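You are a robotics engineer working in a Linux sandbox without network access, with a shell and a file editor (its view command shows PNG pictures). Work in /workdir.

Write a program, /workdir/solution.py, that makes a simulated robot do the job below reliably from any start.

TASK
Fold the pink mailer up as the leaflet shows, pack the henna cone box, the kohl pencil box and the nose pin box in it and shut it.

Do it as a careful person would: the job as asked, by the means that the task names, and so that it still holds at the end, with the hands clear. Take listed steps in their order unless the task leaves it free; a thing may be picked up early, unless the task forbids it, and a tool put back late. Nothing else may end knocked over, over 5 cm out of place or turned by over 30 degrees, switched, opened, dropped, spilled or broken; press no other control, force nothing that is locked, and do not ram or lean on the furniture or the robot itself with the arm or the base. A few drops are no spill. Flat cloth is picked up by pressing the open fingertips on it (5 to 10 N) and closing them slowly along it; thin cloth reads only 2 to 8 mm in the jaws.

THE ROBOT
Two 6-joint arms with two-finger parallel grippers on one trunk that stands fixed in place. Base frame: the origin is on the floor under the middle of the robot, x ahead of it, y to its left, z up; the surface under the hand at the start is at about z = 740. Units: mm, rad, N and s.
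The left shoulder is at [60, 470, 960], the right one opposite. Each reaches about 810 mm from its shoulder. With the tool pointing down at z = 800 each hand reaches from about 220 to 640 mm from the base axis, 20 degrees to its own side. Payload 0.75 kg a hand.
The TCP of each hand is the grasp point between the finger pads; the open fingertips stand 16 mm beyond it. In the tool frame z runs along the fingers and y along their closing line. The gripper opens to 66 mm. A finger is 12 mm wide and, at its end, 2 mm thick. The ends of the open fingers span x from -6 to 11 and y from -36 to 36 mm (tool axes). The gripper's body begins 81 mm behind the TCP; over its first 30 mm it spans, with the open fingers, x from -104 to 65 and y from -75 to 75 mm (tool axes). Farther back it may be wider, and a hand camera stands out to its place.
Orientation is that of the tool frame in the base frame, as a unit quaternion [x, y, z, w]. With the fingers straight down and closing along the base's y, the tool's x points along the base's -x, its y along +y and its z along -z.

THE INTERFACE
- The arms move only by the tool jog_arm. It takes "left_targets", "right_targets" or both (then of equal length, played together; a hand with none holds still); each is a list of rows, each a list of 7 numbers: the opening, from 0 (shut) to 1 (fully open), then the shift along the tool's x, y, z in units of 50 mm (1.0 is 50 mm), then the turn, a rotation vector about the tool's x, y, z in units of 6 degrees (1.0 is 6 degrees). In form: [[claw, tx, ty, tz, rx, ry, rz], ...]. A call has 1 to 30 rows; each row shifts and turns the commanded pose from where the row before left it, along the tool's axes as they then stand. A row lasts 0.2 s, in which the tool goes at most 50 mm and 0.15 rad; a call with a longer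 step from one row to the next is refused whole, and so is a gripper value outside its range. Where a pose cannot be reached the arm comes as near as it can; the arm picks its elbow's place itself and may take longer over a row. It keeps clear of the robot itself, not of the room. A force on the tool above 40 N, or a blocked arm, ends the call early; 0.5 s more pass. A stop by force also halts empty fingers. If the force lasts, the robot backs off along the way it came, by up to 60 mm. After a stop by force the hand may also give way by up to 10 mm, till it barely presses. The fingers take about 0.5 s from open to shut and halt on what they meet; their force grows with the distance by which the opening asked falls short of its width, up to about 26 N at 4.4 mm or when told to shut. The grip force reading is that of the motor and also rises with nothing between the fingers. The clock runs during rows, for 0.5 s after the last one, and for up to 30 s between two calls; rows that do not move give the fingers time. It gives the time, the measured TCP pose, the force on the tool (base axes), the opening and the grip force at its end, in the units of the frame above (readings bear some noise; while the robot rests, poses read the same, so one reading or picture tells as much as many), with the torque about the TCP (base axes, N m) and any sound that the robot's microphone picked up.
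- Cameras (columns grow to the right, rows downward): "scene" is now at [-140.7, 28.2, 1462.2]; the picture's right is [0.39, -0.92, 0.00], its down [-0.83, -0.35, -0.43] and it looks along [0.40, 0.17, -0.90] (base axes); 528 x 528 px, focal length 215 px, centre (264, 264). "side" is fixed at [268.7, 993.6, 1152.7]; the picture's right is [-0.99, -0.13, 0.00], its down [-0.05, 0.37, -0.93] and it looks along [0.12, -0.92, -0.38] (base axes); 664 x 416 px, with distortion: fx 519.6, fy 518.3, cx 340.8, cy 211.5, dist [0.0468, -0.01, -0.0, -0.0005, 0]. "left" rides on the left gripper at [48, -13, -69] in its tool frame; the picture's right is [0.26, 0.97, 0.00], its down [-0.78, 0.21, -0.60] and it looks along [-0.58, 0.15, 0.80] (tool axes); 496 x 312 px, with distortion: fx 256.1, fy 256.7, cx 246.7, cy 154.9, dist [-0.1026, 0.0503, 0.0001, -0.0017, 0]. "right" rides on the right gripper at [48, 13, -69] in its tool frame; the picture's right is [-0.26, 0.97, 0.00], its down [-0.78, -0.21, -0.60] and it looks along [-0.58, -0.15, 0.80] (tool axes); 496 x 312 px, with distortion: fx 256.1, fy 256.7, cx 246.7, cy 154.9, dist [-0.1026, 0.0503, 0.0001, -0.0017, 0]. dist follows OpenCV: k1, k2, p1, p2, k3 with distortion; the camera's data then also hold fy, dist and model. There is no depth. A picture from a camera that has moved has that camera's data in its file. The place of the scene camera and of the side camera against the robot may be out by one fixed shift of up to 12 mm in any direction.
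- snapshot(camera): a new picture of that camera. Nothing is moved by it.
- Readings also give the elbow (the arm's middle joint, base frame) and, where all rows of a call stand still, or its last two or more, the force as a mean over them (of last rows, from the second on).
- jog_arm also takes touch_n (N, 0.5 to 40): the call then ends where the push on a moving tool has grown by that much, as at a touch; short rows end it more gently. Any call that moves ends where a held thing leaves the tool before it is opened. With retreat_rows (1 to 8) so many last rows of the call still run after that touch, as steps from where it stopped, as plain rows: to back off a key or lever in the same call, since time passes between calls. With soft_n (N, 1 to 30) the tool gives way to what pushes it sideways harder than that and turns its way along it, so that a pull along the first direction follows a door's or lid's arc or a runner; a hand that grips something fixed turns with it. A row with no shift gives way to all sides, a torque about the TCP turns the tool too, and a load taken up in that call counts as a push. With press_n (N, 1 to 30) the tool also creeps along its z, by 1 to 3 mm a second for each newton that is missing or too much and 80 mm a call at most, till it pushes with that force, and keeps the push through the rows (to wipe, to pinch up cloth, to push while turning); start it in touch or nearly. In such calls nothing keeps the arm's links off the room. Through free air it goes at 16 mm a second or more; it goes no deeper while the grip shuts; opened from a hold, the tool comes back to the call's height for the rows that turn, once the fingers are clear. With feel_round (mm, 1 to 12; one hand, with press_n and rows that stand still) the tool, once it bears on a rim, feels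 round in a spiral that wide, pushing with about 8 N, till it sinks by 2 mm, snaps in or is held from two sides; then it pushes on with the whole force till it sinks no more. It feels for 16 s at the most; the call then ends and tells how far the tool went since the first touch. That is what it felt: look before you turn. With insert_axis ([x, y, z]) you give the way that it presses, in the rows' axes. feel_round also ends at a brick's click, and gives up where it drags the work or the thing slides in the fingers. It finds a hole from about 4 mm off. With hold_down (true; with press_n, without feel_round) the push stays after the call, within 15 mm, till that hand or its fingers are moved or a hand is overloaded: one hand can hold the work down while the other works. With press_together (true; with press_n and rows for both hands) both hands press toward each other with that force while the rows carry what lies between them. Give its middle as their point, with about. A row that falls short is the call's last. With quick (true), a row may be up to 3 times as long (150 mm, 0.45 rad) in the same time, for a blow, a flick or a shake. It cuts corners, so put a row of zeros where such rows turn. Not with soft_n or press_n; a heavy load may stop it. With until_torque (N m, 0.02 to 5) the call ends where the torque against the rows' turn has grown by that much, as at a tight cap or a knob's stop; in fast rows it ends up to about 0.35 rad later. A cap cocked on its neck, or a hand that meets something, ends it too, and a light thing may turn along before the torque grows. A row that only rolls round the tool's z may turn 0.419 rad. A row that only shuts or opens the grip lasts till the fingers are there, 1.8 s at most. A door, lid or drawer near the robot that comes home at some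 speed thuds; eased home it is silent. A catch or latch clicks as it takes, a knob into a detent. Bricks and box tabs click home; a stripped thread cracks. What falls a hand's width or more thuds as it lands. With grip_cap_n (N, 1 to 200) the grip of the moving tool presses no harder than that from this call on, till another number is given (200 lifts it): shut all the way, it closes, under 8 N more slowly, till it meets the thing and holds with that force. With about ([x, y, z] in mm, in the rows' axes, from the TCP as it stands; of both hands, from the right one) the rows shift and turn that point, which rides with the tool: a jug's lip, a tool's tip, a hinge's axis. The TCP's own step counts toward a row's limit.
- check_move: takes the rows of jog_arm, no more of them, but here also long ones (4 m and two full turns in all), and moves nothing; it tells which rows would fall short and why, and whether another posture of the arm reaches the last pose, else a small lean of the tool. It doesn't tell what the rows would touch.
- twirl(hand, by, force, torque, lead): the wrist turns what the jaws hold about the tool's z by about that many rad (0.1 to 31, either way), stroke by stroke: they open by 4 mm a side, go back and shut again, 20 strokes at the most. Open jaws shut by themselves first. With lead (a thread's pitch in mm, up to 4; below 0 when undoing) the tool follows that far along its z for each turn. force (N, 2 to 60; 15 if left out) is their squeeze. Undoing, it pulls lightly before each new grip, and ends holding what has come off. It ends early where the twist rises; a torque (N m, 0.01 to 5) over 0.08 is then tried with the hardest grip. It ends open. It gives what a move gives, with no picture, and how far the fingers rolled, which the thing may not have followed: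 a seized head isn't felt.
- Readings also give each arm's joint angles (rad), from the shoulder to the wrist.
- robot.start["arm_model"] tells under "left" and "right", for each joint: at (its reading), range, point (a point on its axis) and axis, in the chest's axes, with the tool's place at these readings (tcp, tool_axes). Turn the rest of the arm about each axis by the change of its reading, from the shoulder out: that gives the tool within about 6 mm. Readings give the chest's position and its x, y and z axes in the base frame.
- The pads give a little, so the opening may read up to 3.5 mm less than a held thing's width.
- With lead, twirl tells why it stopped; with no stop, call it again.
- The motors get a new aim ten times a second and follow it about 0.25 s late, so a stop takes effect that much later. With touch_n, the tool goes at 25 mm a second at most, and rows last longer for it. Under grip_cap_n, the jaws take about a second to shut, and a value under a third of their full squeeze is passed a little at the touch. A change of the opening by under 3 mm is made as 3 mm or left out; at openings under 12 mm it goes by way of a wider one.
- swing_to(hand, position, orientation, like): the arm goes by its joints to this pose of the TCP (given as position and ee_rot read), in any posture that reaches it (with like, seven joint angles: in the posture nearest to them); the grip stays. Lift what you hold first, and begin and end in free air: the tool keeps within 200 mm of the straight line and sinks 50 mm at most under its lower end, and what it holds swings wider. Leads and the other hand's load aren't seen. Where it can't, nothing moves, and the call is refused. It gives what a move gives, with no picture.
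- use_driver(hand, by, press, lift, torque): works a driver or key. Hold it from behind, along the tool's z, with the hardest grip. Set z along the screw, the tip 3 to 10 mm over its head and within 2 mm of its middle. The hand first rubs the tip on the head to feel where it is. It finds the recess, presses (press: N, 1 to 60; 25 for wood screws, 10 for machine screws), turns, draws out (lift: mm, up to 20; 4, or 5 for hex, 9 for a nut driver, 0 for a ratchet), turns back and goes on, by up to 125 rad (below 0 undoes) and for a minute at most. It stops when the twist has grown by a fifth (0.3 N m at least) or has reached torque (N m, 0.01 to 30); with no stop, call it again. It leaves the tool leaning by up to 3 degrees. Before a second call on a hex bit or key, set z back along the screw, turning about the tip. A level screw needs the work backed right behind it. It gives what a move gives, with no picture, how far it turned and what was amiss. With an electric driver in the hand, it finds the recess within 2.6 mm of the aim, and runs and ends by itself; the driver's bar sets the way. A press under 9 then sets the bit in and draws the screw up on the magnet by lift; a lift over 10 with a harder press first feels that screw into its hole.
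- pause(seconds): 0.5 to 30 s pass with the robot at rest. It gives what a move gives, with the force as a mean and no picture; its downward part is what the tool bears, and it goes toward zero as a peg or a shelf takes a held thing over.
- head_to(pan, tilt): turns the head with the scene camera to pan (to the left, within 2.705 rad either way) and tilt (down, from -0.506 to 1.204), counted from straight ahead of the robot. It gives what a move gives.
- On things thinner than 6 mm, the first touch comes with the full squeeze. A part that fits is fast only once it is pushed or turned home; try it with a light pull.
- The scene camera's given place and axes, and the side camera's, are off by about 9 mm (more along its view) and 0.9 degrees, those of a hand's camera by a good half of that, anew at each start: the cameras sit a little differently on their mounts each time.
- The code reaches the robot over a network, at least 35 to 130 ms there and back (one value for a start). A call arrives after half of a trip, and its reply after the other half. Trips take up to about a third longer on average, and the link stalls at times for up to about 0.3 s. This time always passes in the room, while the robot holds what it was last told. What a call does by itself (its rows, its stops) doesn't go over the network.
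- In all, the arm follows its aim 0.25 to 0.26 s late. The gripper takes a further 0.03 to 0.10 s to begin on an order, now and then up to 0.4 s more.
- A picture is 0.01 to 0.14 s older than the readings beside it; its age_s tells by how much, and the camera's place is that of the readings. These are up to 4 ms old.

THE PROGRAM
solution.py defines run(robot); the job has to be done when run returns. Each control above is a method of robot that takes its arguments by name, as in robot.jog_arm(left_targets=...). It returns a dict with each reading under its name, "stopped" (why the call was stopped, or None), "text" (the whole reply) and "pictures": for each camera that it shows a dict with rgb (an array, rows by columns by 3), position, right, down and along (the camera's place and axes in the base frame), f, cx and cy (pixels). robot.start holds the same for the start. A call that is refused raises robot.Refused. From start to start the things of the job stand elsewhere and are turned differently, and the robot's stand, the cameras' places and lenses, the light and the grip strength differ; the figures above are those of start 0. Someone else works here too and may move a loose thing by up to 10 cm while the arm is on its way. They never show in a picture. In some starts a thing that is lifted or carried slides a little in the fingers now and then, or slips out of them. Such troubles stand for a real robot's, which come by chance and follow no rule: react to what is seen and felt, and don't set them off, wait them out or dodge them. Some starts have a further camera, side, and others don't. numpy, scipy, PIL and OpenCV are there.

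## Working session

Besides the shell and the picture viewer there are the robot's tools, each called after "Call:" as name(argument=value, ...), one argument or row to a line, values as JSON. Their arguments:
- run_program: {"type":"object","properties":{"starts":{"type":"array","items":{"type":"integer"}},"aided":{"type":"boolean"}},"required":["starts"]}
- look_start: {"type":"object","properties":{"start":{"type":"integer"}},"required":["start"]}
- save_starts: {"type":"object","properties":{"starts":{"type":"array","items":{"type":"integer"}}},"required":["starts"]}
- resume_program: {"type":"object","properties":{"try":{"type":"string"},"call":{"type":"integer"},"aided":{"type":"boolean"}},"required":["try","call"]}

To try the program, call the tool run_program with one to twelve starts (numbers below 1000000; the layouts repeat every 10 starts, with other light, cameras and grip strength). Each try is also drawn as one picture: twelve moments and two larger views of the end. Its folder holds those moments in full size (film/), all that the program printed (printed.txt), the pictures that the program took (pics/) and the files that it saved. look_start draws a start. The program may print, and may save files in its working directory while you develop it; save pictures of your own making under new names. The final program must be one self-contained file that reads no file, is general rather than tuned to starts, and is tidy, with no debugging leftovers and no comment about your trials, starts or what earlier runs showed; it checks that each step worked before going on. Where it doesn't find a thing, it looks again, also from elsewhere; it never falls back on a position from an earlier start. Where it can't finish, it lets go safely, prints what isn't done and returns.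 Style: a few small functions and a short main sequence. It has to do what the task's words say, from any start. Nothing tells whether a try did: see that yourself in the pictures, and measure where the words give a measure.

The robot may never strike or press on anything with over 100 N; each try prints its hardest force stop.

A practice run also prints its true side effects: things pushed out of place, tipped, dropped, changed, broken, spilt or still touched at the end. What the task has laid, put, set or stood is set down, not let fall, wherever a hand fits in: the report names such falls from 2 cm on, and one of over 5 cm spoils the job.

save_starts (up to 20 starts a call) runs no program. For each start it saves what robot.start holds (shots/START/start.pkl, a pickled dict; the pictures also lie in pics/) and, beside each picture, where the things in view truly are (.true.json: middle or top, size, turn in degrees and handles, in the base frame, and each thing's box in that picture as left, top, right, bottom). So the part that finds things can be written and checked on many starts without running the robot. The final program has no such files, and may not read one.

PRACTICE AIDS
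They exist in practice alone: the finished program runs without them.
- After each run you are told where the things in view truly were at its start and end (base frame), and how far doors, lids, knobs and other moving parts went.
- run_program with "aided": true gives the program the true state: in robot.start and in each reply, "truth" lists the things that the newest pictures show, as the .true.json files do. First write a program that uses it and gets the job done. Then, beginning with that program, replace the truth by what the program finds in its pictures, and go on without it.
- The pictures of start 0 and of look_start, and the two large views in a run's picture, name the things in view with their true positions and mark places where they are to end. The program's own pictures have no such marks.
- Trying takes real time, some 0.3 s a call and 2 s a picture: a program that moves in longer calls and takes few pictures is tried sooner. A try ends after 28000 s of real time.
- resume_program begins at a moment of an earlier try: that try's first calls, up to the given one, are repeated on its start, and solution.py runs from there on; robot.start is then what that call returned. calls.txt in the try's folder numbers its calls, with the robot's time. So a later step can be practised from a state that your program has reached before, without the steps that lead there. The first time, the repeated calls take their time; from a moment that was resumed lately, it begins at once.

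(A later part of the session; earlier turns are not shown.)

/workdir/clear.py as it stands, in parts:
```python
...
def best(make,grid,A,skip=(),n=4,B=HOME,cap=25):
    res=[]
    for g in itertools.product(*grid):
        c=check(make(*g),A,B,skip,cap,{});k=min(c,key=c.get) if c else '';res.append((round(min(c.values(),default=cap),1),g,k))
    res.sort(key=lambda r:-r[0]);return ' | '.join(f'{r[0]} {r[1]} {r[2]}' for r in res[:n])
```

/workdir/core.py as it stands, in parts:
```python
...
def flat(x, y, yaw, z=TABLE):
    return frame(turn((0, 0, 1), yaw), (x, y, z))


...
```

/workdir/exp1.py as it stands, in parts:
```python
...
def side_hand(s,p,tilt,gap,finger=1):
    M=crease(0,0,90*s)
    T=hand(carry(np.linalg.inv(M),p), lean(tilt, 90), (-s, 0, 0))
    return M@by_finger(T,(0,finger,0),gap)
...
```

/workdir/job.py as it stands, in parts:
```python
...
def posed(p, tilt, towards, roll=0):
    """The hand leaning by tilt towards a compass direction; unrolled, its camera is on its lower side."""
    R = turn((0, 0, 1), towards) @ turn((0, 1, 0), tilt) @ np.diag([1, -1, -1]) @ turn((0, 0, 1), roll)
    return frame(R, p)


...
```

```bash
cd /workdir && cat job.py exp1.py dev.py
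```

```text
from core import *

HOME = flat(370, 15, 0)
SIZES = {'henna cone box': (125, 40, 18), 'kohl pencil box': (130, 28, 16), 'nose pin box': (55, 45, 18)}


def above(T, height):
    return frame(p=(0, 0, height)) @ T


def lean(degrees, towards):
    """The way the fingers point when the hand leans by so much towards that compass direction."""
    return -turn((0, 0, 1), towards) @ turn((0, 1, 0), degrees)[:, 2]


def grasps(size):
    """Fingertip frames and widths for taking a box, in its own frame, the most upright first."""
    ways = [(0, size[1]), (180, size[1])] + [(90, size[0]), (270, size[0])] * (size[0] < JAW - 8)
    for along, across in sorted(itertools.product(range(-48, 49, 12), (0, -7, 7)), key=lambda t: abs(t[0]) + 4 * abs(t[1])):
        for yaw, width in ways:
            R = turn((0, 0, 1), yaw) @ turn((1, 0, 0), across) @ turn((0, 1, 0), along) @ hand((0, 0, 0))[:3, :3]
            yield frame(R, (0, 0, 4 + 5 * np.sin(np.radians(abs(along))) + width / 2 * np.sin(np.radians(abs(across)))) + 5 * R[:, 2] * [1, 1, 0]), width


def within_reach(arm, tip, rise=60):
    q = arm.solve(above(tip, rise), arm.zero, anew=True)
    return q is not None and abs(q[5]) < 2.6 and q[4] > 0.25 and arm.solve(tip, q) is not None


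def shift(rig, arm, size, box, places):
    for grasp, width in grasps(size):
        good = [p for p in places if within_reach(arm, p @ grasp)] if within_reach(arm, box @ grasp) else []
        if good:
            break
    else:
        raise Failed('a box is out of reach')
    take, put = box @ grasp, good[0] @ grasp
    rig.grip({arm: min(JAW, width + 20)}, rows=1, grip_cap_n=200)
    rig.swing({arm: above(take, 85)})
    rig.move({arm: [above(take, 25), take]}, pace=12)
    rig.grip({arm: 0}, rows=3, grip_cap_n=7)
    print('grip', arm.gap, width, grasp[:3, 2])
    rig.move({arm: [above(take, 85)]}, pace=15)
    rig.swing({arm: above(put, 85)})
    rig.move({arm: [above(put, 10), put]}, pace=8)
    rig.grip({arm: min(JAW, width + 16)}, rows=3, grip_cap_n=200)
    rig.move({arm: [above(put, 85)]})


def drag(rig, arm, blank, goal):
    s = arm.side
    press = lambda w: hand((0, 30 * s, w), lean(30, 90 * s), (0, -s, 0))
    rig.grip({arm: JAW}, rows=1)
    rig.swing({arm: blank @ press(70)})
    rig.move({arm: [blank @ press(12)]}, exact=True)
    way = [between(blank, goal, t) @ press(6) for t in np.linspace(0, 1, 12)]
    rig.move({arm: [way[0], arm.pressing(way[0], (0, 0, -12))]}, pace=3, free=False)
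    print('press', arm.force)
    rig.move({arm: [arm.pressing(tip, (0, 0, -12)) for tip in way]}, pace=8, free=False)
    print('dragged', arm.force, carry(np.linalg.inv(goal), arm.tip()[:3, 3]))
    rig.move({arm: [goal @ press(20)]}, pace=5, free=False)
    rig.move({arm: [goal @ press(70)]})


# ---------------------------------------------------------------- folding

def by_finger(tip, side, gap=JAW):
    """The hand's frame that puts the finger on that side where the tip frame has the middle."""
    return tip @ frame(p=(0, -np.sign(tip[:3, 1] @ side) * gap / 2, 0))


def crease(u, v, towards):
    """A frame on a crease, with its y pointing out along the panel in that compass direction."""
    return flat(u, v, towards - 90, 0)


def polar(r, degrees, behind=0):
    """A place in a crease's frame, r along the raised panel and so far behind its middle."""
    return carry(frame(turn((1, 0, 0), degrees), (0, 0, CARD / 2)), (0, r, -behind))


def upright(p, camera, tilt=5.5, gap=JAW, back=0):
    """The hand astride a crease, with its outer fingertip at p; it leans outwards by tilt, and to its camera's side by back."""
    tip = hand(p, lean(tilt, 90), (camera, 0, 0)) @ frame(turn((0, -1, 0), back))
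    return by_finger(tip, (0, 1, 0), gap)


def posed(p, tilt, towards, roll=0):
    """The hand leaning by tilt towards a compass direction; unrolled, its camera is on its lower side."""
    R = turn((0, 0, 1), towards) @ turn((0, 1, 0), tilt) @ np.diag([1, -1, -1]) @ turn((0, 0, 1), roll)
    return frame(R, p)


def path(keys, steps):
    """Rows of numbers, with so many more filled in between each and the next."""
    keys = np.array(keys, float)
    return [a + (b - a) * k / steps for a, b in zip(keys, keys[1:]) for k in range(steps)] + [keys[-1]]


def pin(rig, arm, tip, force=24, retreat=90, gap=JAW):
    rig.grip({arm: gap}, rows=1)
    rig.swing({arm: above(tip, retreat)})
    rig.move({arm: [above(tip, 10)]}, exact=True)
    rig.move({arm: [above(tip, 4), arm.pressing(above(tip, 4), (0, 0, -force))]}, pace=3, free=False)
    arm.pinned = tip
    print('pin', arm.force, arm.tip()[:3, 3] - tip[:3, 3])


def unpin(rig, arm, height=110):
    rig.move({arm: [above(arm.pinned, 14)]}, pace=5, free=False)
    rig.move({arm: [above(arm.pinned, height)]})


def lift_edge(rig, arm, M, r, camera, squeeze, last):
    """Press one finger's pad against the edge of a lying panel and raise it; tells if it is still there."""
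    def at(v, w):
        return M @ upright((0, v, w), camera)
    rig.grip({arm: JAW}, rows=2, grip_cap_n=200)
    rig.swing({arm: at(r + 3, 75)})
    rig.move({arm: [at(r + 3, 9)]})
    for w in (1, 0, -1, -2):
        rig.move({arm: [at(r + 3, w)]}, pace=2, free=False)
        if arm.force[2] > 4.5:
            break
    rig.grip({arm: 0}, rows=3, grip_cap_n=squeeze)
    rig.move({arm: [at(r + 3, 2)]}, pace=1.5, free=False)
    gaps = [arm.gap]
    for a in range(9, last + 1, 9):
        rig.move({arm: [at(*polar(r, a + k)[1:] + (16 - 2 * squeeze, 0.5)) for k in (-6, -3, 0)]}, pace=1.5 + a / 30, free=False)
        gaps.append(arm.gap)
        if arm.gap < 6:
            break
    rig.grip({arm: 0}, rows=3)
    print('lift', w, gaps, arm.gap, arm.force)
    return arm.gap > 0.5


def stand_up(rig, arm, place, r, camera, squeezes=(5, 5, 6, 7)):
    """Stand up the flat panel at this crease of the blank, and leave it between the fingers.

    A first, short lift leaves the panel's edge clear of the table, which gives the finger a sure hold."""
    lift_edge(rig, arm, rig.locate() @ place, r, camera, squeezes[0], 27)
    for squeeze in squeezes[1:]:
        M = rig.locate() @ place
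        if lift_edge(rig, arm, M, r, camera, squeeze, 54):
            return rig.move({arm: [(M @ upright((0, 2, 0.7 * r), camera, gap=28), 28)]}, pace=6, free=False)
    raise Failed('a panel could not be lifted')


def fold_arc(M, r, camera, last, tilt, gap=28):
    def at(a, r):
        return M @ upright(polar(r, a, 2), camera, np.interp(a, (90, 145), (5.5, tilt)), gap)
    there = [at(a, r) for a in (*range(90, last - 5, 15), last)]
    return there, there[-2::-1] + [at(70, r), at(60, r + 35)]


def fold_over(rig, arm, M, r, camera, last, tilt=5.5):
    """Push the panel that stands between the fingers over, and hold it till the crease has set."""
    there, back = fold_arc(M, r, camera, last, tilt)
    rig.push(arm, there, settle=1)
    rig.robot.pause(seconds=4)
    rig.peek('over')
    rig.move({arm: back + [above(back[-1], 30)]}, pace=12, free=False)


def base_pin(s, v=30):
    return posed((50, s * v, 3), 40, 80 * s, 180)


def fold_front(rig):
    L, R = rig.arms
    pin(rig, R, rig.locate() @ base_pin(-1), 26)
    place = crease(-56.5, 20, 180)
    stand_up(rig, L, place, 63.1, -1, (7, 6, 8, 7))
    fold_over(rig, L, rig.locate() @ place, 43, -1, 146)
    unpin(rig, R, 20)


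def behind_ear(s, a, r=42, w=14):
    """The shut hand just behind a front ear that is bent in by the angle a."""
    p = carry(folded(('front ear', s), {'front': 84, ('front ear', s): a}), (-56.5 - w, s * (94.9 + r), -0.5))
    return posed(p, 45, np.interp(a, (-10, 70), (100, 70)) * s, -90 * s)


def fold_front_ear(rig, arm):
    B, s = rig.locate(), arm.side
    rig.grip({arm: 0}, rows=1)
    start = B @ frame(p=(-8, 0, 0)) @ behind_ear(s, -35)
    rig.swing({arm: above(start, 100)})
    rig.move({arm: [start, B @ behind_ear(s, -35)]})
    rig.move({arm: [B @ behind_ear(s, a) for a in range(-15, 80, 15)]}, pace=10, free=False)
    for aa in ((90, 105), (120, 130), (136, 140)):
        rig.push(arm, [B @ behind_ear(s, a) for a in aa])
        rig.peek('ear', names='front Lfe Rfe')
    rig.robot.pause(seconds=4)
    rig.peek('over')
    rig.move({arm: [B @ behind_ear(s, a) for a in (120, 100, 80, 60)] + [above(B @ behind_ear(s, 50), 90)]}, pace=12, free=False)


def fold_back_ear(rig, arm):
    place = crease(84, 94.9 * arm.side, 90 * arm.side)
    stand_up(rig, arm, place, 52.8, -arm.side)
    fold_over(rig, arm, rig.locate() @ place, 40, -arm.side, 154, 20)


def ears(rig, arm, other):
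    pin(rig, other, rig.locate() @ posed((50, 45 * other.side, 3), 25, 60 * other.side, 180), retreat=110)
    fold_front_ear(rig, arm)
    rig.peek('front ear')
    fold_back_ear(rig, arm)
    rig.swing({arm: park(rig, arm)})
    unpin(rig, other)


def on_handle(a):
    """The right hand's hold on the right back ear, with the back wall at angle a."""
    return posed(carry(folded('back', {'back': a}), (95.5, -94.9, 34.5)), np.interp(a, (50, 92), (3, 27)), 180, 180)


def middle_pin():
    return posed((-12, 15, 3), 15, 180, 180)


def raise_back(rig):
    L, R = rig.arms
    pin(rig, L, rig.locate() @ middle_pin(), retreat=110)
    B = rig.locate()
    rig.grip({R: 40}, rows=1, grip_cap_n=200)
    rig.swing({R: above(B @ on_handle(0), 70)})
    rig.move({R: [B @ on_handle(0)]}, pace=15, exact=True)
    rig.grip({R: 0}, rows=3)
    rig.peek('handle')
    rig.push(R, [B @ on_handle(a) for a in (10, 20, 30, 40, 50, 58)])
    rig.peek('half')
    R.load[:] = 0
    rig.move({R: [R.pressing(B @ on_handle(60), (-3, 0, -14))]}, pace=3, free=False)
    unpin(rig, L)
    rig.swing({L: park(rig, L)})
    rig.peek('alone')
    rig.move({R: [R.pressing(B @ on_handle(a), (0, 0, -14)) for a in (70, 80, 92)]}, pace=5, free=False)
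    rig.move({R: [R.pressing(B @ on_handle(92), (0, 0, -22))]}, pace=3, free=False)


def on_lid(a, r=125, v=45):
    """The shut left hand against the inside of the lid, which is bent back by the angle a."""
    p = carry(folded('lid', {'back': 91, 'lid': -a}), (119.6 + r, v, CARD + 4))
    return posed(p, np.interp(a, (0, 80), (25, 15)), 160, 0)


def bend_lid_back(rig):
    B, L = rig.locate(), rig.left
    rig.grip({L: 0}, rows=1)
    rig.swing({L: above(B @ on_lid(-12), 20)})
    rig.move({L: [B @ on_lid(a) for a in range(-10, 81, 10)]}, pace=12, free=False)
    rig.robot.pause(seconds=4)
    rig.peek('over')
    rig.move({L: [B @ on_lid(a) for a in range(70, 19, -10)]}, pace=15, free=False)
    rig.swing({L: park(rig, L)})


def side_keys(s):
    """Frames and openings that roll a side wall over, each with the angles of its outer and inner wall."""
    M = crease(0, 98.3 * s, 90 * s)
    keys = [((0, 95, 6), 57, 56, 0, 100), ((0, 72, 2.5), 57, 56, 0, 100), ((0, 58, 3), 57, 56, 3, 125),
            (polar(50, 20, 2), 57, 56, 20, 135), (polar(47, 45, 2), 57, 62, 45, 145), (polar(45, 70, 2), 57, 62, 70, 170),
            (polar(45, 90, 2), 50, 62, 90, 190), (polar(45, 90, 2), 25, 56, 90, 190), (polar(42, 90, 2), 5, 50, 90, 205),
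            (polar(30, 90, 2), 0, 42, 90, 225), (polar(21, 90, 2), 0, 27, 90, 248), (polar(19, 90, 2), 0, 10, 90, 270)]
    return [(M @ upright((x, v, w), -s, t, g, 6), g, o, i) for x, v, w, t, g, o, i in path([(*k[0], *k[1:]) for k in keys], 2)]


def prefold(rig, arm):
    place = crease(0, 164.5 * arm.side, 90 * arm.side)
    stand_up(rig, arm, place, 65.7, -arm.side, (6, 6, 7, 7))
    rig.peek('stood')
    fold_over(rig, arm, rig.locate() @ place, 46, -arm.side, 168, 50)


def roll_side(rig, arm):
    B = rig.locate()
    keys = [(B @ T, g) for T, g, _, _ in side_keys(arm.side)]
    rig.move({arm: keys[:1]})
    rig.move({arm: keys[1:3]}, pace=5, exact=True)
    for k in range(3, len(keys), 2):
        rig.push(arm, keys[k:k + 2], pace=6)
        rig.peek(f'roll{k + 1}', names='Lo Lt Li Ro Rt Ri back front Lfe Lbe Rfe Rbe')
    rig.grip({arm: 0}, rows=4, grip_cap_n=200)
    print(rig.reply['text'][-300:])
from job import *
from dev import ftip
def on_inner(s, o, i, x, share=0.5, off=0.5):
    """A place on the upper face of the inner wall, x from its hinge."""
    A = {('outer', s): o, ('top', s): i * share, ('inner', s): i * (1 - share)}
    return carry(folded(('inner', s), A), (0, s * (168 + x), -off))
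def side_hand(s,p,tilt,gap,finger=1):
    M=crease(0,0,90*s)
    T=hand(carry(np.linalg.inv(M),p), lean(tilt, 90), (-s, 0, 0))
    return M@by_finger(T,(0,finger,0),gap)
def prep(rig,arm):
    s=arm.side
    place = crease(0, 164.5 * s, 90 * s)
    stand_up(rig, arm, place, 65.7, -s, (5, 5, 6, 7))
    B=rig.locate();N='Lo Lt Li Ro Rt Ri front back Lfe Lbe Rfe Rbe'
    rig.peek('stood',names=N)
    def held(o): return B@side_hand(s,(0,s*(98.3+66*np.cos(np.radians(o))),30+66*np.sin(np.radians(o))),0,0)
    rig.move({arm:[held(0)]},pace=5,free=False)
    rig.grip({arm:0},rows=3,grip_cap_n=12)
    rig.push(arm,[held(o) for o in (15,30,45,60,75,90)],pace=6)
    rig.peek('raised',names=N)
    rig.move({arm:[(B@side_hand(s,on_inner(s,90,5,28,off=1),3,28),28)]},pace=4,free=False)
    rig.peek('open',names=N)
    for ks in (((90,20,10,32),(90,40,20,37)),((90,60,30,42),(90,82,40,42)),((90,105,30,42),(90,125,20,42))):
        rig.push(arm,[B@side_hand(s,on_inner(s,o,i,x,off=1),t,28) for o,i,t,x in ks],pace=6)
        rig.peek('over',names=N)
    rig.robot.pause(seconds=4)
    rig.move({arm:[B@side_hand(s,on_inner(s,o,i,42,off=1),t,28) for o,i,t in ((85,110,25),(70,95,30),(55,80,30),(45,70,30))]},pace=8,free=False)
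    rig.move({arm:[above(arm.tip(arm.goal),50)]})
def close_keys(s):
    # inner fingertip v, w; outer fingertip v; tilt; force inwards, down
    keys=[(147,84,212,10,0,0),(111,93,176,10,1,0),(70,88,132,18,2,0),(58,77,104,25,3,1),(57,68,100,18,6,3),(59,52,100,8,6,5),(65,39,100,2,6,8),(75,33,100,0,6,12),(89,31,100,0,5,14)]
    out=[]
    for v,w,vo,t,fi,fd in path(keys,2):
        g=min(66,(vo-v)/np.cos(np.radians(t)))
        out.append((side_hand(s,(0,s*v,w),t,g,-1),g,np.array([0,-s*fi,-fd])))
    return out
def close_side(rig,arm):
    s=arm.side;B=rig.locate();N='Lo Lt Li front back Lfe Lbe' if s>0 else 'Ro Rt Ri front back Rfe Rbe'
    K=close_keys(s)
    rig.grip({arm:66},rows=1,grip_cap_n=200)
    rig.swing({arm:above(B@K[0][0],45)})
    rig.move({arm:[B@K[0][0]]})
    for k in range(1,len(K),2):
        rig.push(arm,[(B@T,g) for T,g,F in K[k:k+2]],pace=5,stride=1);rig.peek(f'close{k+1}',names=N) if k>10 else 0
    rig.mark('pinched')
def seat(rig,arm):
    s=arm.side;B=rig.locate();N='Lo Lt Li front back Lfe Lbe' if s>0 else 'Ro Rt Ri front back Rfe Rbe'
    rig.grip({arm:0},rows=4,grip_cap_n=12);rig.peek('shut',names=N)
    for f in (12,18,24,30,34):
        h=ftip(B,arm)[2]
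        rig.move({arm:[arm.pressing(B@side_hand(s,(0,s*95,h),0,0),(0,0,-f))]},pace=3,free=False);rig.peek(f'press{f}',names=N);print('   ',ftip(B,arm),rig.heard)
        if rig.heard or ftip(B,arm)[2]<14: break
    rig.move({arm:[(B@side_hand(s,(0,s*95,ftip(B,arm)[2]),0,0),24)]},pace=3,free=False);rig.peek('open',names=N)
    rig.move({arm:[B@side_hand(s,(0,s*95,110),0,0)]},pace=12)

def nudge_front(rig,arm):
    B=rig.locate()
    at=lambda a:B@posed(carry(folded('front',{'front':a}),(-56.5-48,60,-1)),25,180,0)
    rig.grip({arm:0},rows=1)
    rig.swing({arm:above(at(60),80)})
    rig.move({arm:[at(60)]})
    rig.push(arm,[at(a) for a in (75,85,93)],pace=5,settle=1);rig.peek('nudged',names='front Lfe')
    rig.robot.pause(seconds=4)
    rig.move({arm:[at(65),above(at(60),80)]},pace=8,free=False)
from core import *
import pickle
np.set_printoptions(precision=1,suppress=True,linewidth=200)
SHORT={'left':'L','right':'R','front':'F','back':'B','ear':'e','wall':'','outer':'o','inner':'i','top':'t','lid':'lid','wing':'w','tuck':'','flap':'flap'}
N=[0]
def state(rig,tag='',cams=('side',),show=True):
    T={};N[0]+=1
    for c in cams:
        r=rig.robot.snapshot(camera=c)
        for t in r.get('truth',[]): T[t['name']]=t
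        cv2.imwrite(f's{N[0]:03d}_{tag}_{c}.jpg',r['pictures'][c]['rgb'][:,:,::-1])
    A={''.join(SHORT[w] for w in n.split()[2:]):round(t['now']) for n,t in T.items() if 'now' in t and n.startswith('pink')}
    m=T.get('pink mailer',{})
    if show: print(N[0],tag,m.get('centre'),m.get('yaw'),m.get('tilt'),{k:v for k,v in sorted(A.items()) if v},'zero:',','.join(k for k,v in sorted(A.items()) if not v))
    return A,T
def where(rig,B,arm): return carry(np.linalg.inv(B),arm.tip()[:3,3])
def save(rig,**k):
    pickle.dump(({a.name:{n:v for n,v in a.__dict__.items()} for a in rig.arms},k),open('state.pkl','wb'))
def load(robot,path):
    rig=Rig.__new__(Rig);rig.robot=robot;rig.heard='';A,k=pickle.load(open(path,'rb'));rig.arms=[]
    for n in SIDE:
        a=Arm.__new__(Arm);a.load=np.zeros(6);a.lag=Arm.LAG.copy();a.run=np.zeros(6);a.__dict__.update(A[n]);rig.arms.append(a)
    rig.left,rig.right=rig.arms
    return rig,k
def at(B,p,point=(0,0,-1),camera=(-1,0,0),finger=0,gap=JAW):
    T=B@hand(p,point,camera)
    return T@frame(p=(0,-finger*gap/2,0))
def ftip(B,arm,finger=0): return carry(np.linalg.inv(B)@arm.tip(),(0,finger*arm.gap/2,0))
def ang(rig,names,cam='side'):
    r=rig.robot.snapshot(camera=cam)
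    A={''.join(SHORT[w] for w in t['name'].split()[2:]):t['now'] for t in r.get('truth',[]) if 'now' in t and t['name'].startswith('pink')}
    return ' '.join(f'{n}={A.get(n)}' for n in names.split())
def tilt(deg,az):
    """pointing direction: deg from vertical towards azimuth az (deg from +u)"""
    return (np.sin(np.radians(deg))*np.cos(np.radians(az)),np.sin(np.radians(deg))*np.sin(np.radians(az)),-np.cos(np.radians(deg)))

TN={'front wall':'front','back wall':'back','lid':'lid','lid tuck flap':'flap','tuck flap':'flap'}
for w,s_ in (('left',1),('right',-1)):
    TN.update({f'{w} outer wall':('outer',s_),f'{w} wall top':('top',s_),f'{w} inner wall':('inner',s_),f'{w} front ear':('front ear',s_),f'{w} back ear':('back ear',s_),f'{w} lid wing':('wing',s_)})
def short(n): return n if isinstance(n,str) else 'LR'[n[1]<0]+''.join(w[0] for w in n[0].split())
def truth(rig,cams=('side',),tag=None):
    T={}
    for c in cams:
        r=rig.robot.snapshot(camera=c)
        for t in r.get('truth',[]): T[t['name']]=t
        if tag and c==cams[0]: N[0]+=1;cv2.imwrite(f's{N[0]:03d}_{tag}_{c}.jpg',r['pictures'][c]['rgb'][:,:,::-1])
    A={TN[n[12:]]:t['now'] for n,t in T.items() if 'now' in t and n.startswith('pink')}
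    P,Q=[],[]
    for n,t in T.items():
        if 'now' in t and n.startswith('pink'):
            k=TN[n[12:]];par,piv,ax,out=PANELS[k]
            if par=='base': P.append((*piv,1.5));Q.append(t['pivot'])
    m=T.get('pink mailer');B=None
    if m: P.append((0,0,1.5));Q.append(m['centre'])
    for n,t in T.items():
        if 'now' in t and n.startswith('pink'):
            k=TN[n[12:]];par,piv,ax,out=PANELS[k]
            if par!='base' and par in A and (PANELS[par][0]=='base' or PANELS[par][0] in A):
                pv={'wing':(172.5,piv[1]),'front ear':(-88.7,piv[1]),'back ear':(88.7,piv[1])}.get(k[0],piv)
                if k[0] not in ('wing','front ear','back ear'): P.append(carry(folded(par,A),(*pv,1.5)));Q.append(t['pivot'])
    if len(P)>=2 or m:
        P=np.array(P);Q=np.array(Q);f=least_squares(lambda x:np.r_[(carry(flat(*x),P)-Q)[:,:2].ravel(),(x[2]-m['yaw']-90) if m else 0],[*Q.mean(0)[:2],0]);B=flat(*f.x)
    rig.A,rig.T=A,T
    return B,A
def fmt(A,names=None): return ' '.join(f'{short(k)}={v:.0f}' for k,v in A.items() if (abs(v)>=0.6 if names is None else short(k) in names.split()))
def pose(B): return None if B is None else np.array([*B[:2,3],np.degrees(np.arctan2(B[1,0],B[0,0]))])

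LOG=[]
_play=Rig.play
def _logged(self,rows,**o):
    _play(self,rows,**o)
    for a in rows: LOG.append((a.name,a.command.copy(),a.q.copy(),a.goal.copy(),a.sense.copy(),a.force.copy(),np.array(self.reply[a.name+'_wrist_torque']),a.forward(a.q)[1]))
    pickle.dump(LOG,open('log.pkl','wb'))
Rig.play=_logged

def peek(rig,tag,cams=('side','scene'),names=None):
    B,A=truth(rig,cams,tag);print(f'[{N[0]}]',tag,pose(B),fmt(A,names),'F',*[a.force.round().astype(int) for a in rig.arms],'gap',*[round(a.gap) for a in rig.arms]);return B
Rig.peek=peek

def locate(rig):
    B,A=truth(rig,('side','scene'));return rig.D@B
Rig.locate=locate
def mark(rig,tag):
    B=rig.peek('== '+tag);c=rig.robot.pause(seconds=0.5)['clock']
    pickle.dump(({a.name:dict(a.__dict__) for a in rig.arms},dict(B=rig.D@B,D=rig.D,clock=c)),open(f'state_{tag}.pkl','wb'))
Rig.mark=mark
def resume(robot,run,tag=None):
    import glob
    rig,k=load(robot,glob.glob(f'/workdir/runs/{run}*')[0]+(f'/state_{tag}.pkl' if tag else '/state.pkl'));rig.D=k['D'];return rig
def steps(rig,*fs):
    try:
        for f in fs: f(rig);rig.mark(f.__name__)
    except (Failed,rig.robot.Refused) as e:
        import traceback;print('FAILED',str(e)[:200],[f'{t.name}:{t.lineno}' for t in traceback.extract_tb(e.__traceback__)][1:4]);rig.peek('failed')
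    finally: save(rig,B=rig.locate(),D=rig.D)
```

Call:
resume_program(
  try="046_start16",
  call=348,
  aided=true,
)

```text
start 16: the program ran to its end; ended at 612 s after 59 calls; force stops 0; side effects: eid box is still touched; eid box back is still touched; picture: runs/047_start16/film.png
truly, at the start (base frame, mm): pink mailer middle [330.0, 42.0, 741.0], turned -94.0 degrees; henna cone box middle [614.0, 385.0, 749.0], turned -178.0 degrees; pink mailer inside top [334.0, 42.0, 743.0], turned -94.0 degrees; kohl pencil box middle [559.0, -178.0, 748.0], turned -93.0 degrees; nose pin box middle [668.0, -114.0, 749.0], turned 90.0 degrees; pink mailer left outer wall middle [339.0, 172.0, 741.0], turned to -0.0 degrees (shut 90.0, open 0.0); pink mailer left wall top middle [341.0, 207.0, 741.0], turned to 0.0 degrees (shut 90.0, open 0.0); pink mailer left front ear middle [252.0, 168.0, 741.0], turned to -0.0 degrees (shut 90.0, open 0.0); pink mailer left inner wall middle [343.0, 241.0, 741.0], turned to 0.0 degrees (shut 90.0, open 0.0); pink mailer left back ear middle [424.0, 157.0, 741.0], turned to 0.0 degrees (shut 90.0, open 0.0); pink mailer front wall middle [243.0, 48.0, 741.0], turned to -0.0 degrees (shut 90.0, open 0.0); pink mailer right outer wall middle [322.0, -87.0, 741.0], turned to -0.0 degrees (shut 90.0, open 0.0); pink mailer right front ear middle [236.0, -72.0, 741.0], turned to -0.0 degrees (shut 90.0, open 0.0); pink mailer right wall top middle [320.0, -122.0, 741.0], turned to 0.0 degrees (shut 90.0, open 0.0); pink mailer right inner wall middle [317.0, -156.0, 741.0], turned to 0.0 degrees (shut 90.0, open 0.0); pink mailer back wall middle [418.0, 37.0, 741.0], turned to -0.0 degrees (shut 90.0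, open 0.0)
truly, at the end (base frame, mm): pink mailer middle [364.0, 16.0, 741.0], turned -94.0 degrees; henna cone box middle [614.0, 385.0, 749.0], turned -178.0 degrees; pink mailer inside top [368.0, 16.0, 743.0], turned -94.0 degrees; kohl pencil box middle [272.0, -388.0, 748.0], turned 90.0 degrees; nose pin box middle [668.0, -114.0, 749.0], turned 90.0 degrees; pink mailer left inner wall middle [372.0, 125.0, 806.0], turned to 78.0 degrees (shut 90.0, open 0.0); pink mailer right back ear middle [445.0, -84.0, 767.0], turned to 90.6 degrees (shut 90.0, open 0.0); pink mailer back wall middle [452.0, 11.0, 741.0], turned to -0.0 degrees (shut 90.0, open 0.0); pink mailer left wall top middle [374.0, 154.0, 794.0], turned to 34.2 degrees (shut 90.0, open 0.0); pink mailer right outer wall middle [356.0, -113.0, 742.0], turned to 0.0 degrees (shut 90.0, open 0.0); pink mailer right front ear middle [323.0, -79.0, 775.0], turned to 84.0 degrees (shut 90.0, open 0.0); pink mailer left front ear middle [335.0, 116.0, 775.0], turned to 83.0 degrees (shut 90.0, open 0.0); pink mailer left outer wall middle [372.0, 134.0, 766.0], turned to 51.1 degrees (shut 90.0, open 0.0); pink mailer front wall middle [304.0, 20.0, 772.0], turned to 82.7 degrees (shut 90.0, open 0.0); pink mailer right wall top middle [354.0, -148.0, 742.0], turned to -0.0 degrees (shut 90.0, open 0.0); pink mailer left back ear middle [457.0, 106.0, 767.0], turned to 89.3 degrees (shut 90.0, open 0.0)
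truly, parts that move: pink mailer left outer wall turns from 90 (shut) to 0 (open) degrees: -0 at the start, -0 to 90.5 on the way, 51.1 at the end; pink mailer left wall top turns from 90 (shut) to 0 (open) degrees: 0 at the start, 0 to 62.4 on the way, 34.2 at the end; pink mailer left front ear turns from 90 (shut) to 0 (open) degrees: -0 at the start, -0 to 90 on the way, 83 at the end; pink mailer left inner wall turns from 90 (shut) to 0 (open) degrees: 0 at the start, 0 to 134.9 on the way, 78 at the end; pink mailer left back ear turns from 90 (shut) to 0 (open) degrees: 0 at the start, 0 to 89.3 on the way, 89.3 at the end; pink mailer front wall turns from 90 (shut) to 0 (open) degrees: -0 at the start, -0 to 92.4 on the way, 82.7 at the end; pink mailer right outer wall turns from 90 (shut) to 0 (open) degrees: -0 at the start, -0 to 0.1 on the way, 0 at the end; pink mailer right front ear turns from 90 (shut) to 0 (open) degrees: -0 at the start, -0 to 84 on the way, 84 at the end
[1] close12 [364.6  16.   -3.8] Li=130 Lt=8 Lo=90 Lfe=90 back=-0 Lbe=89 front=82 F [-2  4  2] [ 0  0 23] gap 34 66
[2] close14 [364.6  16.1  -3.8] Li=134 Lt=15 Lo=90 Lfe=90 back=-0 Lbe=89 front=82 F [-3  3  5] [ 2  2 25] gap 26 66
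[3] close16 [364.6  16.   -3.8] Li=126 Lt=44 Lo=90 Lfe=90 back=-0 Lbe=89 front=83 F [-1 -5 -7] [ 1  0 25] gap 13 66
[4] == pinched [364.6  16.1  -3.8] Li=126 Lt=45 Lo=90 Lfe=90 Rbe=91 Lbe=89 Rfe=84 front=83 F [-1 -5 -7] [ 1  0 25] gap 13 66
[5] shut [364.6  16.1  -3.8] Li=123 Lt=56 Lo=90 Lfe=90 back=0 Lbe=89 front=83 F [-3 -1 -6] [ 1 -1 24] gap 9 66
[6] press12 [364.6  16.1  -3.8] Li=120 Lt=59 Lo=90 Lfe=90 back=-0 Lbe=89 front=83 F [ 4 -5 13] [ 4  3 22] gap 8 66
    [ 0.4 94.5 34.3] 
[7] press18 [364.6  16.1  -3.8] Li=120 Lo=90 Lt=60 Lfe=90 back=-0 Lbe=89 front=83 F [ 5 -5 14] [ 2  2 22] gap 8 66
    [ 0.5 94.4 33.5] 
[8] press24 [364.6  16.1  -3.8] Li=119 Lo=90 Lt=61 Lfe=90 back=-0 Lbe=89 front=83 F [ 4 -7 16] [ 3  3 20] gap 9 66
    [-0.1 95.  31.1] 
[9] press30 [364.6  16.   -3.8] Li=118 Lo=90 Lt=61 Lfe=90 back=-0 Lbe=89 front=83 F [ 5 -9 17] [ 3  4 22] gap 9 66
    [-0.8 95.1 26.6] 
[10] press34 [364.5  16.2  -3.8] Lo=90 Li=117 Lt=62 Lfe=90 back=-0 Lbe=89 front=83 F [ 4 -9 18] [ 2  2 19] gap 9 66
    [-4.1 95.3 18.6] 
[11] open [364.5  16.1  -3.8] Lo=90 Li=118 Lt=52 Lfe=90 back=-0 Lbe=89 front=83 F [ 0 -2 -3] [ 0  1 23] gap 24 66
[12] == close_l [364.5  16.3  -3.8] Li=78 Rbe=91 Lt=34 Rfe=84 Lfe=83 Lo=51 front=83 Lbe=89 F [ 0  1 -4] [ 0  0 23] gap 24 66
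```

```bash
cd /workdir; cat job_old4.py | sed -n '/def ramp/,$p'; cat show.py mk.py; cat clear.py; cat t8.py
```

```text
def ramp(p, roll):
    """The open left hand, nearly level, with its lower fingertip at p."""
    return posed(p, 62, 90, roll - 90) @ frame(p=(0, -JAW / 2, 0))


def astride_back(a, v=79, r=47):
    return folded('back', {'back': a - 90}) @ posed((56.5, v, CARD / 2 + r), 60, 90)


def base_pin(B):
    return B @ posed((-12, -45, 3), 15, 180, 180)


def fold_front(rig):
    L, R = rig.arms
    pin(rig, R, rig.locate() @ posed((50, -30, 3), 40, -80, 180), 26)
    for squeeze in (7, 6, 8, 7):
        M = rig.locate() @ crease(-56.5, 20, 180)
        if lift_edge(rig, L, M, 63.1, -1, 54, squeeze):
            break
    else:
        raise Failed('the front wall could not be lifted')
    rig.move({L: [M @ upright((0, 30, 48), -1), M @ upright((0, 16, 43), -1)]}, pace=4, free=False)
    rig.grip({L: JAW}, rows=2, grip_cap_n=200)
    rig.peek('up')
    fold_over(rig, L, rig.locate() @ crease(-56.5, 20, 180), -1, 85, 146)
    rig.swing({L: park(rig, L)})
    unpin(rig, R, 110)


def press_back(a, off=3):
    return posed(on_back(a, np.interp(a, (110, 140), (-50, -25)), 46, off), np.interp(a, (95, 110, 140, 170), (60, 55, 30, 15)), -48, -30)


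def fold_back(rig):
    L, R = rig.arms
    pin(rig, R, base_pin(rig.locate()), retreat=110)
    B = rig.locate()
    M = B @ crease(84, 94.9, 90)
    lift_edge(rig, L, M, 52.8, -1, 27)
    rig.grip({L: JAW}, rows=2, grip_cap_n=200)
    rig.move({L: [M @ upright((0, 70, 50), -1)]})
    rig.peek('ear')
    under = [B @ ramp((104, v, w), 0) for v, w in ((175, 50), (165, 8), (160, 2.5), (130, 2.5), (105, 2.5), (92, 6), (80, 10))]
    rig.jump(L, above(under[0], 130), -1)
    rig.move({L: under[:1]})
    rig.move({L: under[1:2]})
    rig.move({L: under[2:3]}, pace=3, exact=True)
    rig.push(L, under[3:], pace=6, stride=1)
    rig.peek('under')
    rig.push(L, [B @ ramp(on_back(a, 78, 50), a) for a in (20, 30, 40, 50)] + [B @ astride_back(96)])
    rig.peek('up')
    rig.grip({L: 0}, rows=4)
    rig.push(L, [B @ astride_back(96)], settle=1)
    rig.peek('gripped')
    rig.move({L: [B @ astride_back(98, r=43)]}, pace=3, free=False, loaded=True)
    unpin(rig, R, 30)
    rig.move({R: [B @ frame(p=(-25, -20, 90)) @ np.linalg.inv(B) @ R.pinned, (B @ posed((-40, -220, 110), 35, -95, 180), 0)]})
    rig.peek('unpinned')
    rig.move({L: [B @ astride_back(a, r=44) for a in (107, 114, 120)]}, pace=6, free=False, loaded=True)
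    rig.peek('over')
    B0, B = B, rig.locate()
    rig.swing({R: above(B @ frame(p=(30, -170, 0)) @ press_back(100), 70)})
    rig.move({R: [above(B @ frame(p=(30, 0, 0)) @ press_back(110), 20), B @ press_back(115)]})
    rig.move({R: [B @ press_back(132)]}, pace=5, free=False)
    rig.peek('both')
    rig.grip({L: 16}, rows=2)
    rig.move({L: [B0 @ astride_back(120, 190, 60)]}, pace=15, free=False)
    rig.peek('handed')
    B = rig.locate()
    rig.push(R, [B @ press_back(a) for a in (138, 146)], settle=1)
    rig.robot.pause(seconds=4)
    rig.peek('flat')
    rig.move({R: [B @ press_back(a) for a in (140, 125, 110, 95)] + [B @ frame(p=(50, -60, 10)) @ press_back(95)]}, pace=8, free=False)
    rig.move({L: [above(L.tip(L.goal), 130)]})
    rig.jump(L, park(rig, L))
    rig.move({R: [B @ frame(p=(50, -160, 90)) @ press_back(95)]})
    rig.swing({R: park(rig, R)})


def on_ear(wall, s, a, r=42, w=14, off=2):
    """A place just behind an ear that is bent in by the angle a."""
    k = 1 if wall == 'back' else -1
    return carry(folded((wall + ' ear', s), {wall: 85, (wall + ' ear', s): a}), (k * (56.5 + w), s * (94.9 + r), CARD / 2 - off))
import sys,glob
from montage import montage
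d=sorted(glob.glob('runs/*'))[-1] if len(sys.argv)<2 or sys.argv[1]=='-' else glob.glob(f'runs/{sys.argv[1]}*')[0]
pat=sys.argv[2] if len(sys.argv)>2 else 's*'
f=sorted(glob.glob(f'{d}/{pat}.jpg'))
cols=int(sys.argv[3]) if len(sys.argv)>3 else 3
montage(f,'v/a.png',cols,float(sys.argv[4]) if len(sys.argv)>4 else 0.8);print(d,len(f))
import sys,glob,pickle
d=sorted(glob.glob('runs/*'))[-1] if len(sys.argv)<2 else glob.glob(f'runs/{sys.argv[1]}*')[0]
C=[l.split() for l in open(d+'/calls.txt') if l[:1].isdigit()]
for f in glob.glob(d+'/state_*.pkl'):
    c=pickle.load(open(f,'rb'))[1]['clock'];print(d,f.split('state_')[1][:-4],[l[0] for l in C if l[3]=='pause' and abs(float(l[1])-c)<0.11][-1:])
from dev import *
from scipy.spatial import cKDTree
def _box(x,y,z,n=6):
    g=[np.linspace(a,b,max(2,int(abs(b-a)/n)+1)) for a,b in (x,y,z)]
    P=np.stack(np.meshgrid(*g,indexing='ij'),-1);m=np.zeros(P.shape[:3],bool);m[[0,-1]]=m[:,[0,-1]]=m[:,:,[0,-1]]=True
    return P[m]
import functools
@functools.cache
def hand_points(gap,side=1):
    out={}
    for s,n in ((1,'+'),(-1,'-')):
        f=[]
        for d in np.r_[0:70:2.5]:
            for x in np.linspace(-4.6-0.358*min(d,62),5+0.208*min(d,62),3+int(d/8)):
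                for y in (0,1+0.41*min(d,58)): f.append((x,s*(gap/2+y),-d))
        f=np.array(f);out['tip'+n]=f[f[:,2]>-9];out['fin'+n]=np.r_[f[f[:,2]<=-9],_box((-22,18),(s*gap/2,s*(gap/2+25)),(-88,-70))]
    out['rail']=_box((-22,16),(-76,76),(-113,-89))
    out['cam']=_box((20,61),(-13*side-12,-13*side+12),(-110,-87))
    out['d405']=_box((-119,-25),(-22,22),(-155,-112),9)
    out['body']=_box((-32,22),(-22,22),(-235,-113),9)
    return out
def panel_dist(P,name,A):
    T=folded(name,A);Q=carry(np.linalg.inv(T),P);poly=np.array(PANELS[name][3],float)
    a,b=poly,np.roll(poly,-1,0);d=b-a
    t=np.clip(((Q[:,None,:2]-a)*d).sum(2)/(d*d).sum(1),0,1);e=np.linalg.norm(Q[:,None,:2]-a-t[...,None]*d,axis=2).min(1)
    cr=d[:,0]*(Q[:,None,1]-a[:,1])-d[:,1]*(Q[:,None,0]-a[:,0]);ins=(cr>=0).all(1)|(cr<=0).all(1)
    return np.hypot(np.where(ins,0,e),np.maximum(np.abs(Q[:,2]-1.5)-1.5,0))
from job import *
_st=pickle.load(open('/workdir/shots/16/start.pkl','rb'))
ARMS={1:Arm('left',_st),-1:Arm('right',_st)}
W={1:1,-1:1}
def check(hands,A,B=HOME,skip=(),lim=10,q={}):
    """hands: {side:(tip frame in base, gap)} -> {what:clearance}"""
    out={};pts={}
    for s,(T,gap) in hands.items():
        n='LR'[s<0];arm=ARMS[s];hp={k:carry(T,v) for k,v in hand_points(gap,s).items()};pts[s]=np.concatenate(list(hp.values()))
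        j=arm.solve(T,q[s]) if q.get(s) is not None else arm.solve(T,arm.zero,anew=W[s])
        if j is None: out[n+' IK']=-99
        else:
            if q.get(s) is not None and np.abs(j-q[s]).max()>0.6: out[n+' jump']=-np.abs(j-q[s]).max()
            if abs(j[4])<0.2: out[n+' sing']=abs(j[4])
        q[s]=j
        for k,P in hp.items():
            Q=carry(np.linalg.inv(B),P)
            if k[:3] not in('tip','fin'): out[f'{n}{k}/table']=Q[:,2].min()
            elif Q[:,2].min()<0: out[f'{n}{k}/table']=Q[:,2].min()
            out[f'{n}{k}/plate']=np.hypot(np.maximum(P[:,0]-165,0),np.maximum(P[:,2]-835,0)).min()-12
            for name in PANELS:
                if np.linalg.norm(Q.mean(0)-carry(folded(name,A),(*np.mean(PANELS[name][3],0),0)))>210: continue
                key=f'{n}{k}/{short(name)}'
                if not any(x in key for x in skip): out[key]=panel_dist(Q,name,A).min()
    if len(pts)==2: out['hands']=cKDTree(pts[1]).query(pts[-1])[0].min()-25
    return {k:v for k,v in out.items() if v<lim}
def sweep(states,skip=(),lim=8,B=HOME):
    worst={};q={}
    for lab,hands,A in states:
        for k,v in check(hands,A,B,skip,lim,q).items(): worst.setdefault(k,[]).append((v,str(lab)))
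    print('; '.join(f'{k} {min(v)[0]:.0f}@{min(v)[1]}[{v[0][1]}..{v[-1][1]}]' for k,v in sorted(worst.items(),key=lambda kv:min(kv[1])[0])) or 'clear',{s:None if j is None else j.round(1).tolist() for s,j in q.items()})

def best(make,grid,A,skip=(),n=4,B=HOME,cap=25):
    res=[]
    for g in itertools.product(*grid):
        c=check(make(*g),A,B,skip,cap,{});k=min(c,key=c.get) if c else '';res.append((round(min(c.values(),default=cap),1),g,k))
    res.sort(key=lambda r:-r[0]);return ' | '.join(f'{r[0]} {r[1]} {r[2]}' for r in res[:n])
from clear import *
from exp1 import *
B=flat(370,15,0)
A={'front':78,**{(w+' ear',t):88 for w in ('front','back') for t in (1,-1)},('outer',1):48,('inner',1):67}
P={-1:(B@posed((40,-40,3),25,-60,180),66)}
SK=('tip','fin+/table','fin-/table','fin+/base','fin-/base','Rfin+/back','Rfin-/back')
for roll,az,t in ((0,180,25),):
  at=lambda a:B@posed(carry(folded('front',{'front':a}),(-56.5-48,60,-1)),t,az,roll)
  sweep([(a,{1:(at(a),0),**P},{**A,'front':max(78,a)}) for a in (60,75,93)],skip=SK,B=B,lim=14)
```

```bash
cd /workdir && grep -H "Lt=" runs/04[2-6]*/printed.txt | sed 's/runs\///; s/_start16\/printed.txt//; s/\[[0-9. -]*\] L/L/' | sed -E 's/(Rbe|Rfe|Lbe|Lfe|back|front|Ro|Rt|Ri)=-?[0-9]+ //g' | cut -c1-100 | head -70; grep -h "wall top turns\|inner wall turns" runs/*/*.txt | sort | uniq | head -20; /usr/bin/env python3 mk.py
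```

```text
042:[2] stood Li=77 Lt=12 Lo=3 F [-2  5  2] [ 1  1 26] gap 28 65
042:[3] raised Li=30 Lt=0 Lo=60 F [-2  3 -3] [ 1  1 27] gap 2 65
042:[4] over [362.6  15.9  -2.7] Li=42 Lo=26 Lt=1 F [1 0 2] [ 0  1 25] gap 28 65
042:[5] over [362.6  15.9  -2.7] Lo=26 Li=42 Lt=1 F [ 1 -2  2] [ 0  1 24] gap 28 65
042:[6] over [362.6  15.9  -2.7] Lo=26 Lt=1 Li=42 F [-3  5  2] [ 1  2 24] gap 28 65
042:[7] == prep_l [362.7  15.9  -2.7] Li=42 Lt=1 F [ 0  0 -3] [ 1  1 24] gap 28 65
043:[1] stood Li=76 Lt=11 Lo=2 F [-3  6  1] [ 1  0 26] gap 28 65
043:[2] raised Li=7 Lt=-3 Lo=88 F [-4  6  0] [ 0  1 26] gap 2 65
043:[3] open Li=36 Lt=2 Lo=79 F [-3  4  0] [ 1  1 26] gap 29 65
043:[4] over Li=41 Lt=3 Lo=88 F [ 3 -4 -1] [ 1  0 26] gap 29 65
043:[5] over Li=73 Lt=11 Lo=92 F [1 0 2] [ 2  1 25] gap 28 65
043:[6] over Li=115 Lt=12 Lo=91 F [-4  3  3] [ 1  1 26] gap 28 65
043:[7] == prep_l [362.5  15.8  -2.7] Li=67 Lt=2 Lo=48 F [ 0  0 -3] [ 1  1 24] gap 29 65
044:[1] close2 Li=70 Lt=2 Lo=60 F [-3  2  1] [ 1  1 24] gap 66 65
044:[2] close4 Li=78 Lt=3 Lo=79 F [-3  4  1] [ 1  1 25] gap 66 65
044:[3] close6 Li=96 Lt=5 Lo=83 F [-3  4  1] [ 2  2 25] gap 62 65
044:[4] close8 Li=109 Lt=7 Lo=85 F [-2  3  5] [ 1  2 26] gap 52 65
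044:[5] close10 Li=121 Lt=-3 Lo=89 F [-6  2 18] [ 4  5 20] gap 45 65
044:[6] failed Li=121 Lt=7 Lo=90 F [0 1 1] [ 9  7 16] gap 39 66
045:[1] close2 Li=68 Lt=2 Lo=61 F [-3  2  0] [ 1  1 24] gap 66 65
045:[2] close4 Li=78 Lt=3 Lo=78 F [-2  3  2] [ 1  1 25] gap 66 65
045:[3] close6 Li=84 Lt=3 Lo=87 F [0 0 2] [ 2  2 26] gap 51 65
045:[4] close8 Lt=4 Li=88 Lo=94 F [-2  7  4] [ 0  0 26] gap 46 65
045:[5] close10 Lt=9 Li=101 Lo=95 F [-3  8  9] [ 2  3 24] gap 41 65
045:[6] close12 Lt=9 Li=103 Lo=96 F [-9 16 24] [ 3  4 20] gap 39 65
045:[7] close14 Lt=5 Li=108 Lo=95 F [-10  14  33] [ 4  2 19] gap 38 65
045:[8] failed Li=113 Lt=3 Lo=94 F [-1  1  3] [ 3  2 14] gap 41 66
046:[3] close2 Li=68 Lt=2 Lo=60 F [-3  4  1] [ 0  1 24] gap 66 66
046:[4] close4 Li=79 Lt=3 Lo=75 F [-1  3  2] [ 1  0 24] gap 66 66
046:[5] close6 Li=86 Lt=4 Lo=85 F [0 0 3] [ 1  0 24] gap 51 66
046:[6] close8 Lt=5 Li=94 Lo=90 F [-4  4  2] [ 1  1 23] gap 45 66
046:[7] close10 Li=112 Lt=7 Lo=90 F [-3  5  2] [ 1  2 24] gap 42 66
046:[8] close12 Li=131 Lt=7 Lo=89 F [-3  4  2] [ 1  1 25] gap 35 66
046:[9] close14 Li=132 Lo=90 Lt=23 F [-2  4  0] [ 4  3 -2] gap 25 66
046:[10] close16 Li=124 Lo=90 Lt=48 F [ 4 -3  5] [-2 -1  0] gap 14 66
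046:[11] close18 Li=122 Lo=90 Lt=56 F [ 1 -3  6] [-2 -1 -1] gap 10 66
046:[12] shut Lo=90 Li=122 Lt=58 F [ 1 -2  6] [-2 -2  0] gap 8 66
046:[13] open Li=112 Lo=89 Lt=44 F [-1  1  0] [-2 -2 -1] gap 30 66
046:[14] == close_l [362.5  16.4  -2.7] Li=79 Lt=32 Lo=51 F [ 0  0 -4] [-2 -1  1] gap 30 66
runs/047_start16 close_l ['405']
runs/047_start16 pinched ['378']
```

```bash
cd /workdir
cat > t9.py <<'E'
from clear import *
from exp1 import *
B=flat(364.6,16,-3.8)
A={'front':83,**{(w+' ear',t):88 for w in ('front','back') for t in (1,-1)},('outer',1):90,('inner',1):120,('top',1):60}
SK=('tip','Lfin')
Lh=(B@side_hand(1,(0,95,31),0,0),9)
print(best(lambda u,t,az,roll:{1:Lh,-1:(B@posed((u,92,69),t,az,roll),0)},[(35,45),(35,45,55),(-110,-90,-70),(0,90,180,270)],A,SK,n=10,B=B))
E
python3 t9.py
```

```text
-21.6 (45, 55, -70, 180) hands | -22.4 (45, 55, -70, 90) hands | -23.0 (45, 45, -70, 270) hands | -23.2 (35, 55, -70, 90) hands | -23.2 (45, 55, -90, 180) hands | -23.3 (35, 35, -70, 90) hands | -23.3 (45, 35, -70, 270) hands | -23.5 (35, 45, -70, 90) hands | -23.5 (35, 55, -70, 0) hands | -23.5 (35, 55, -70, 180) hands
```

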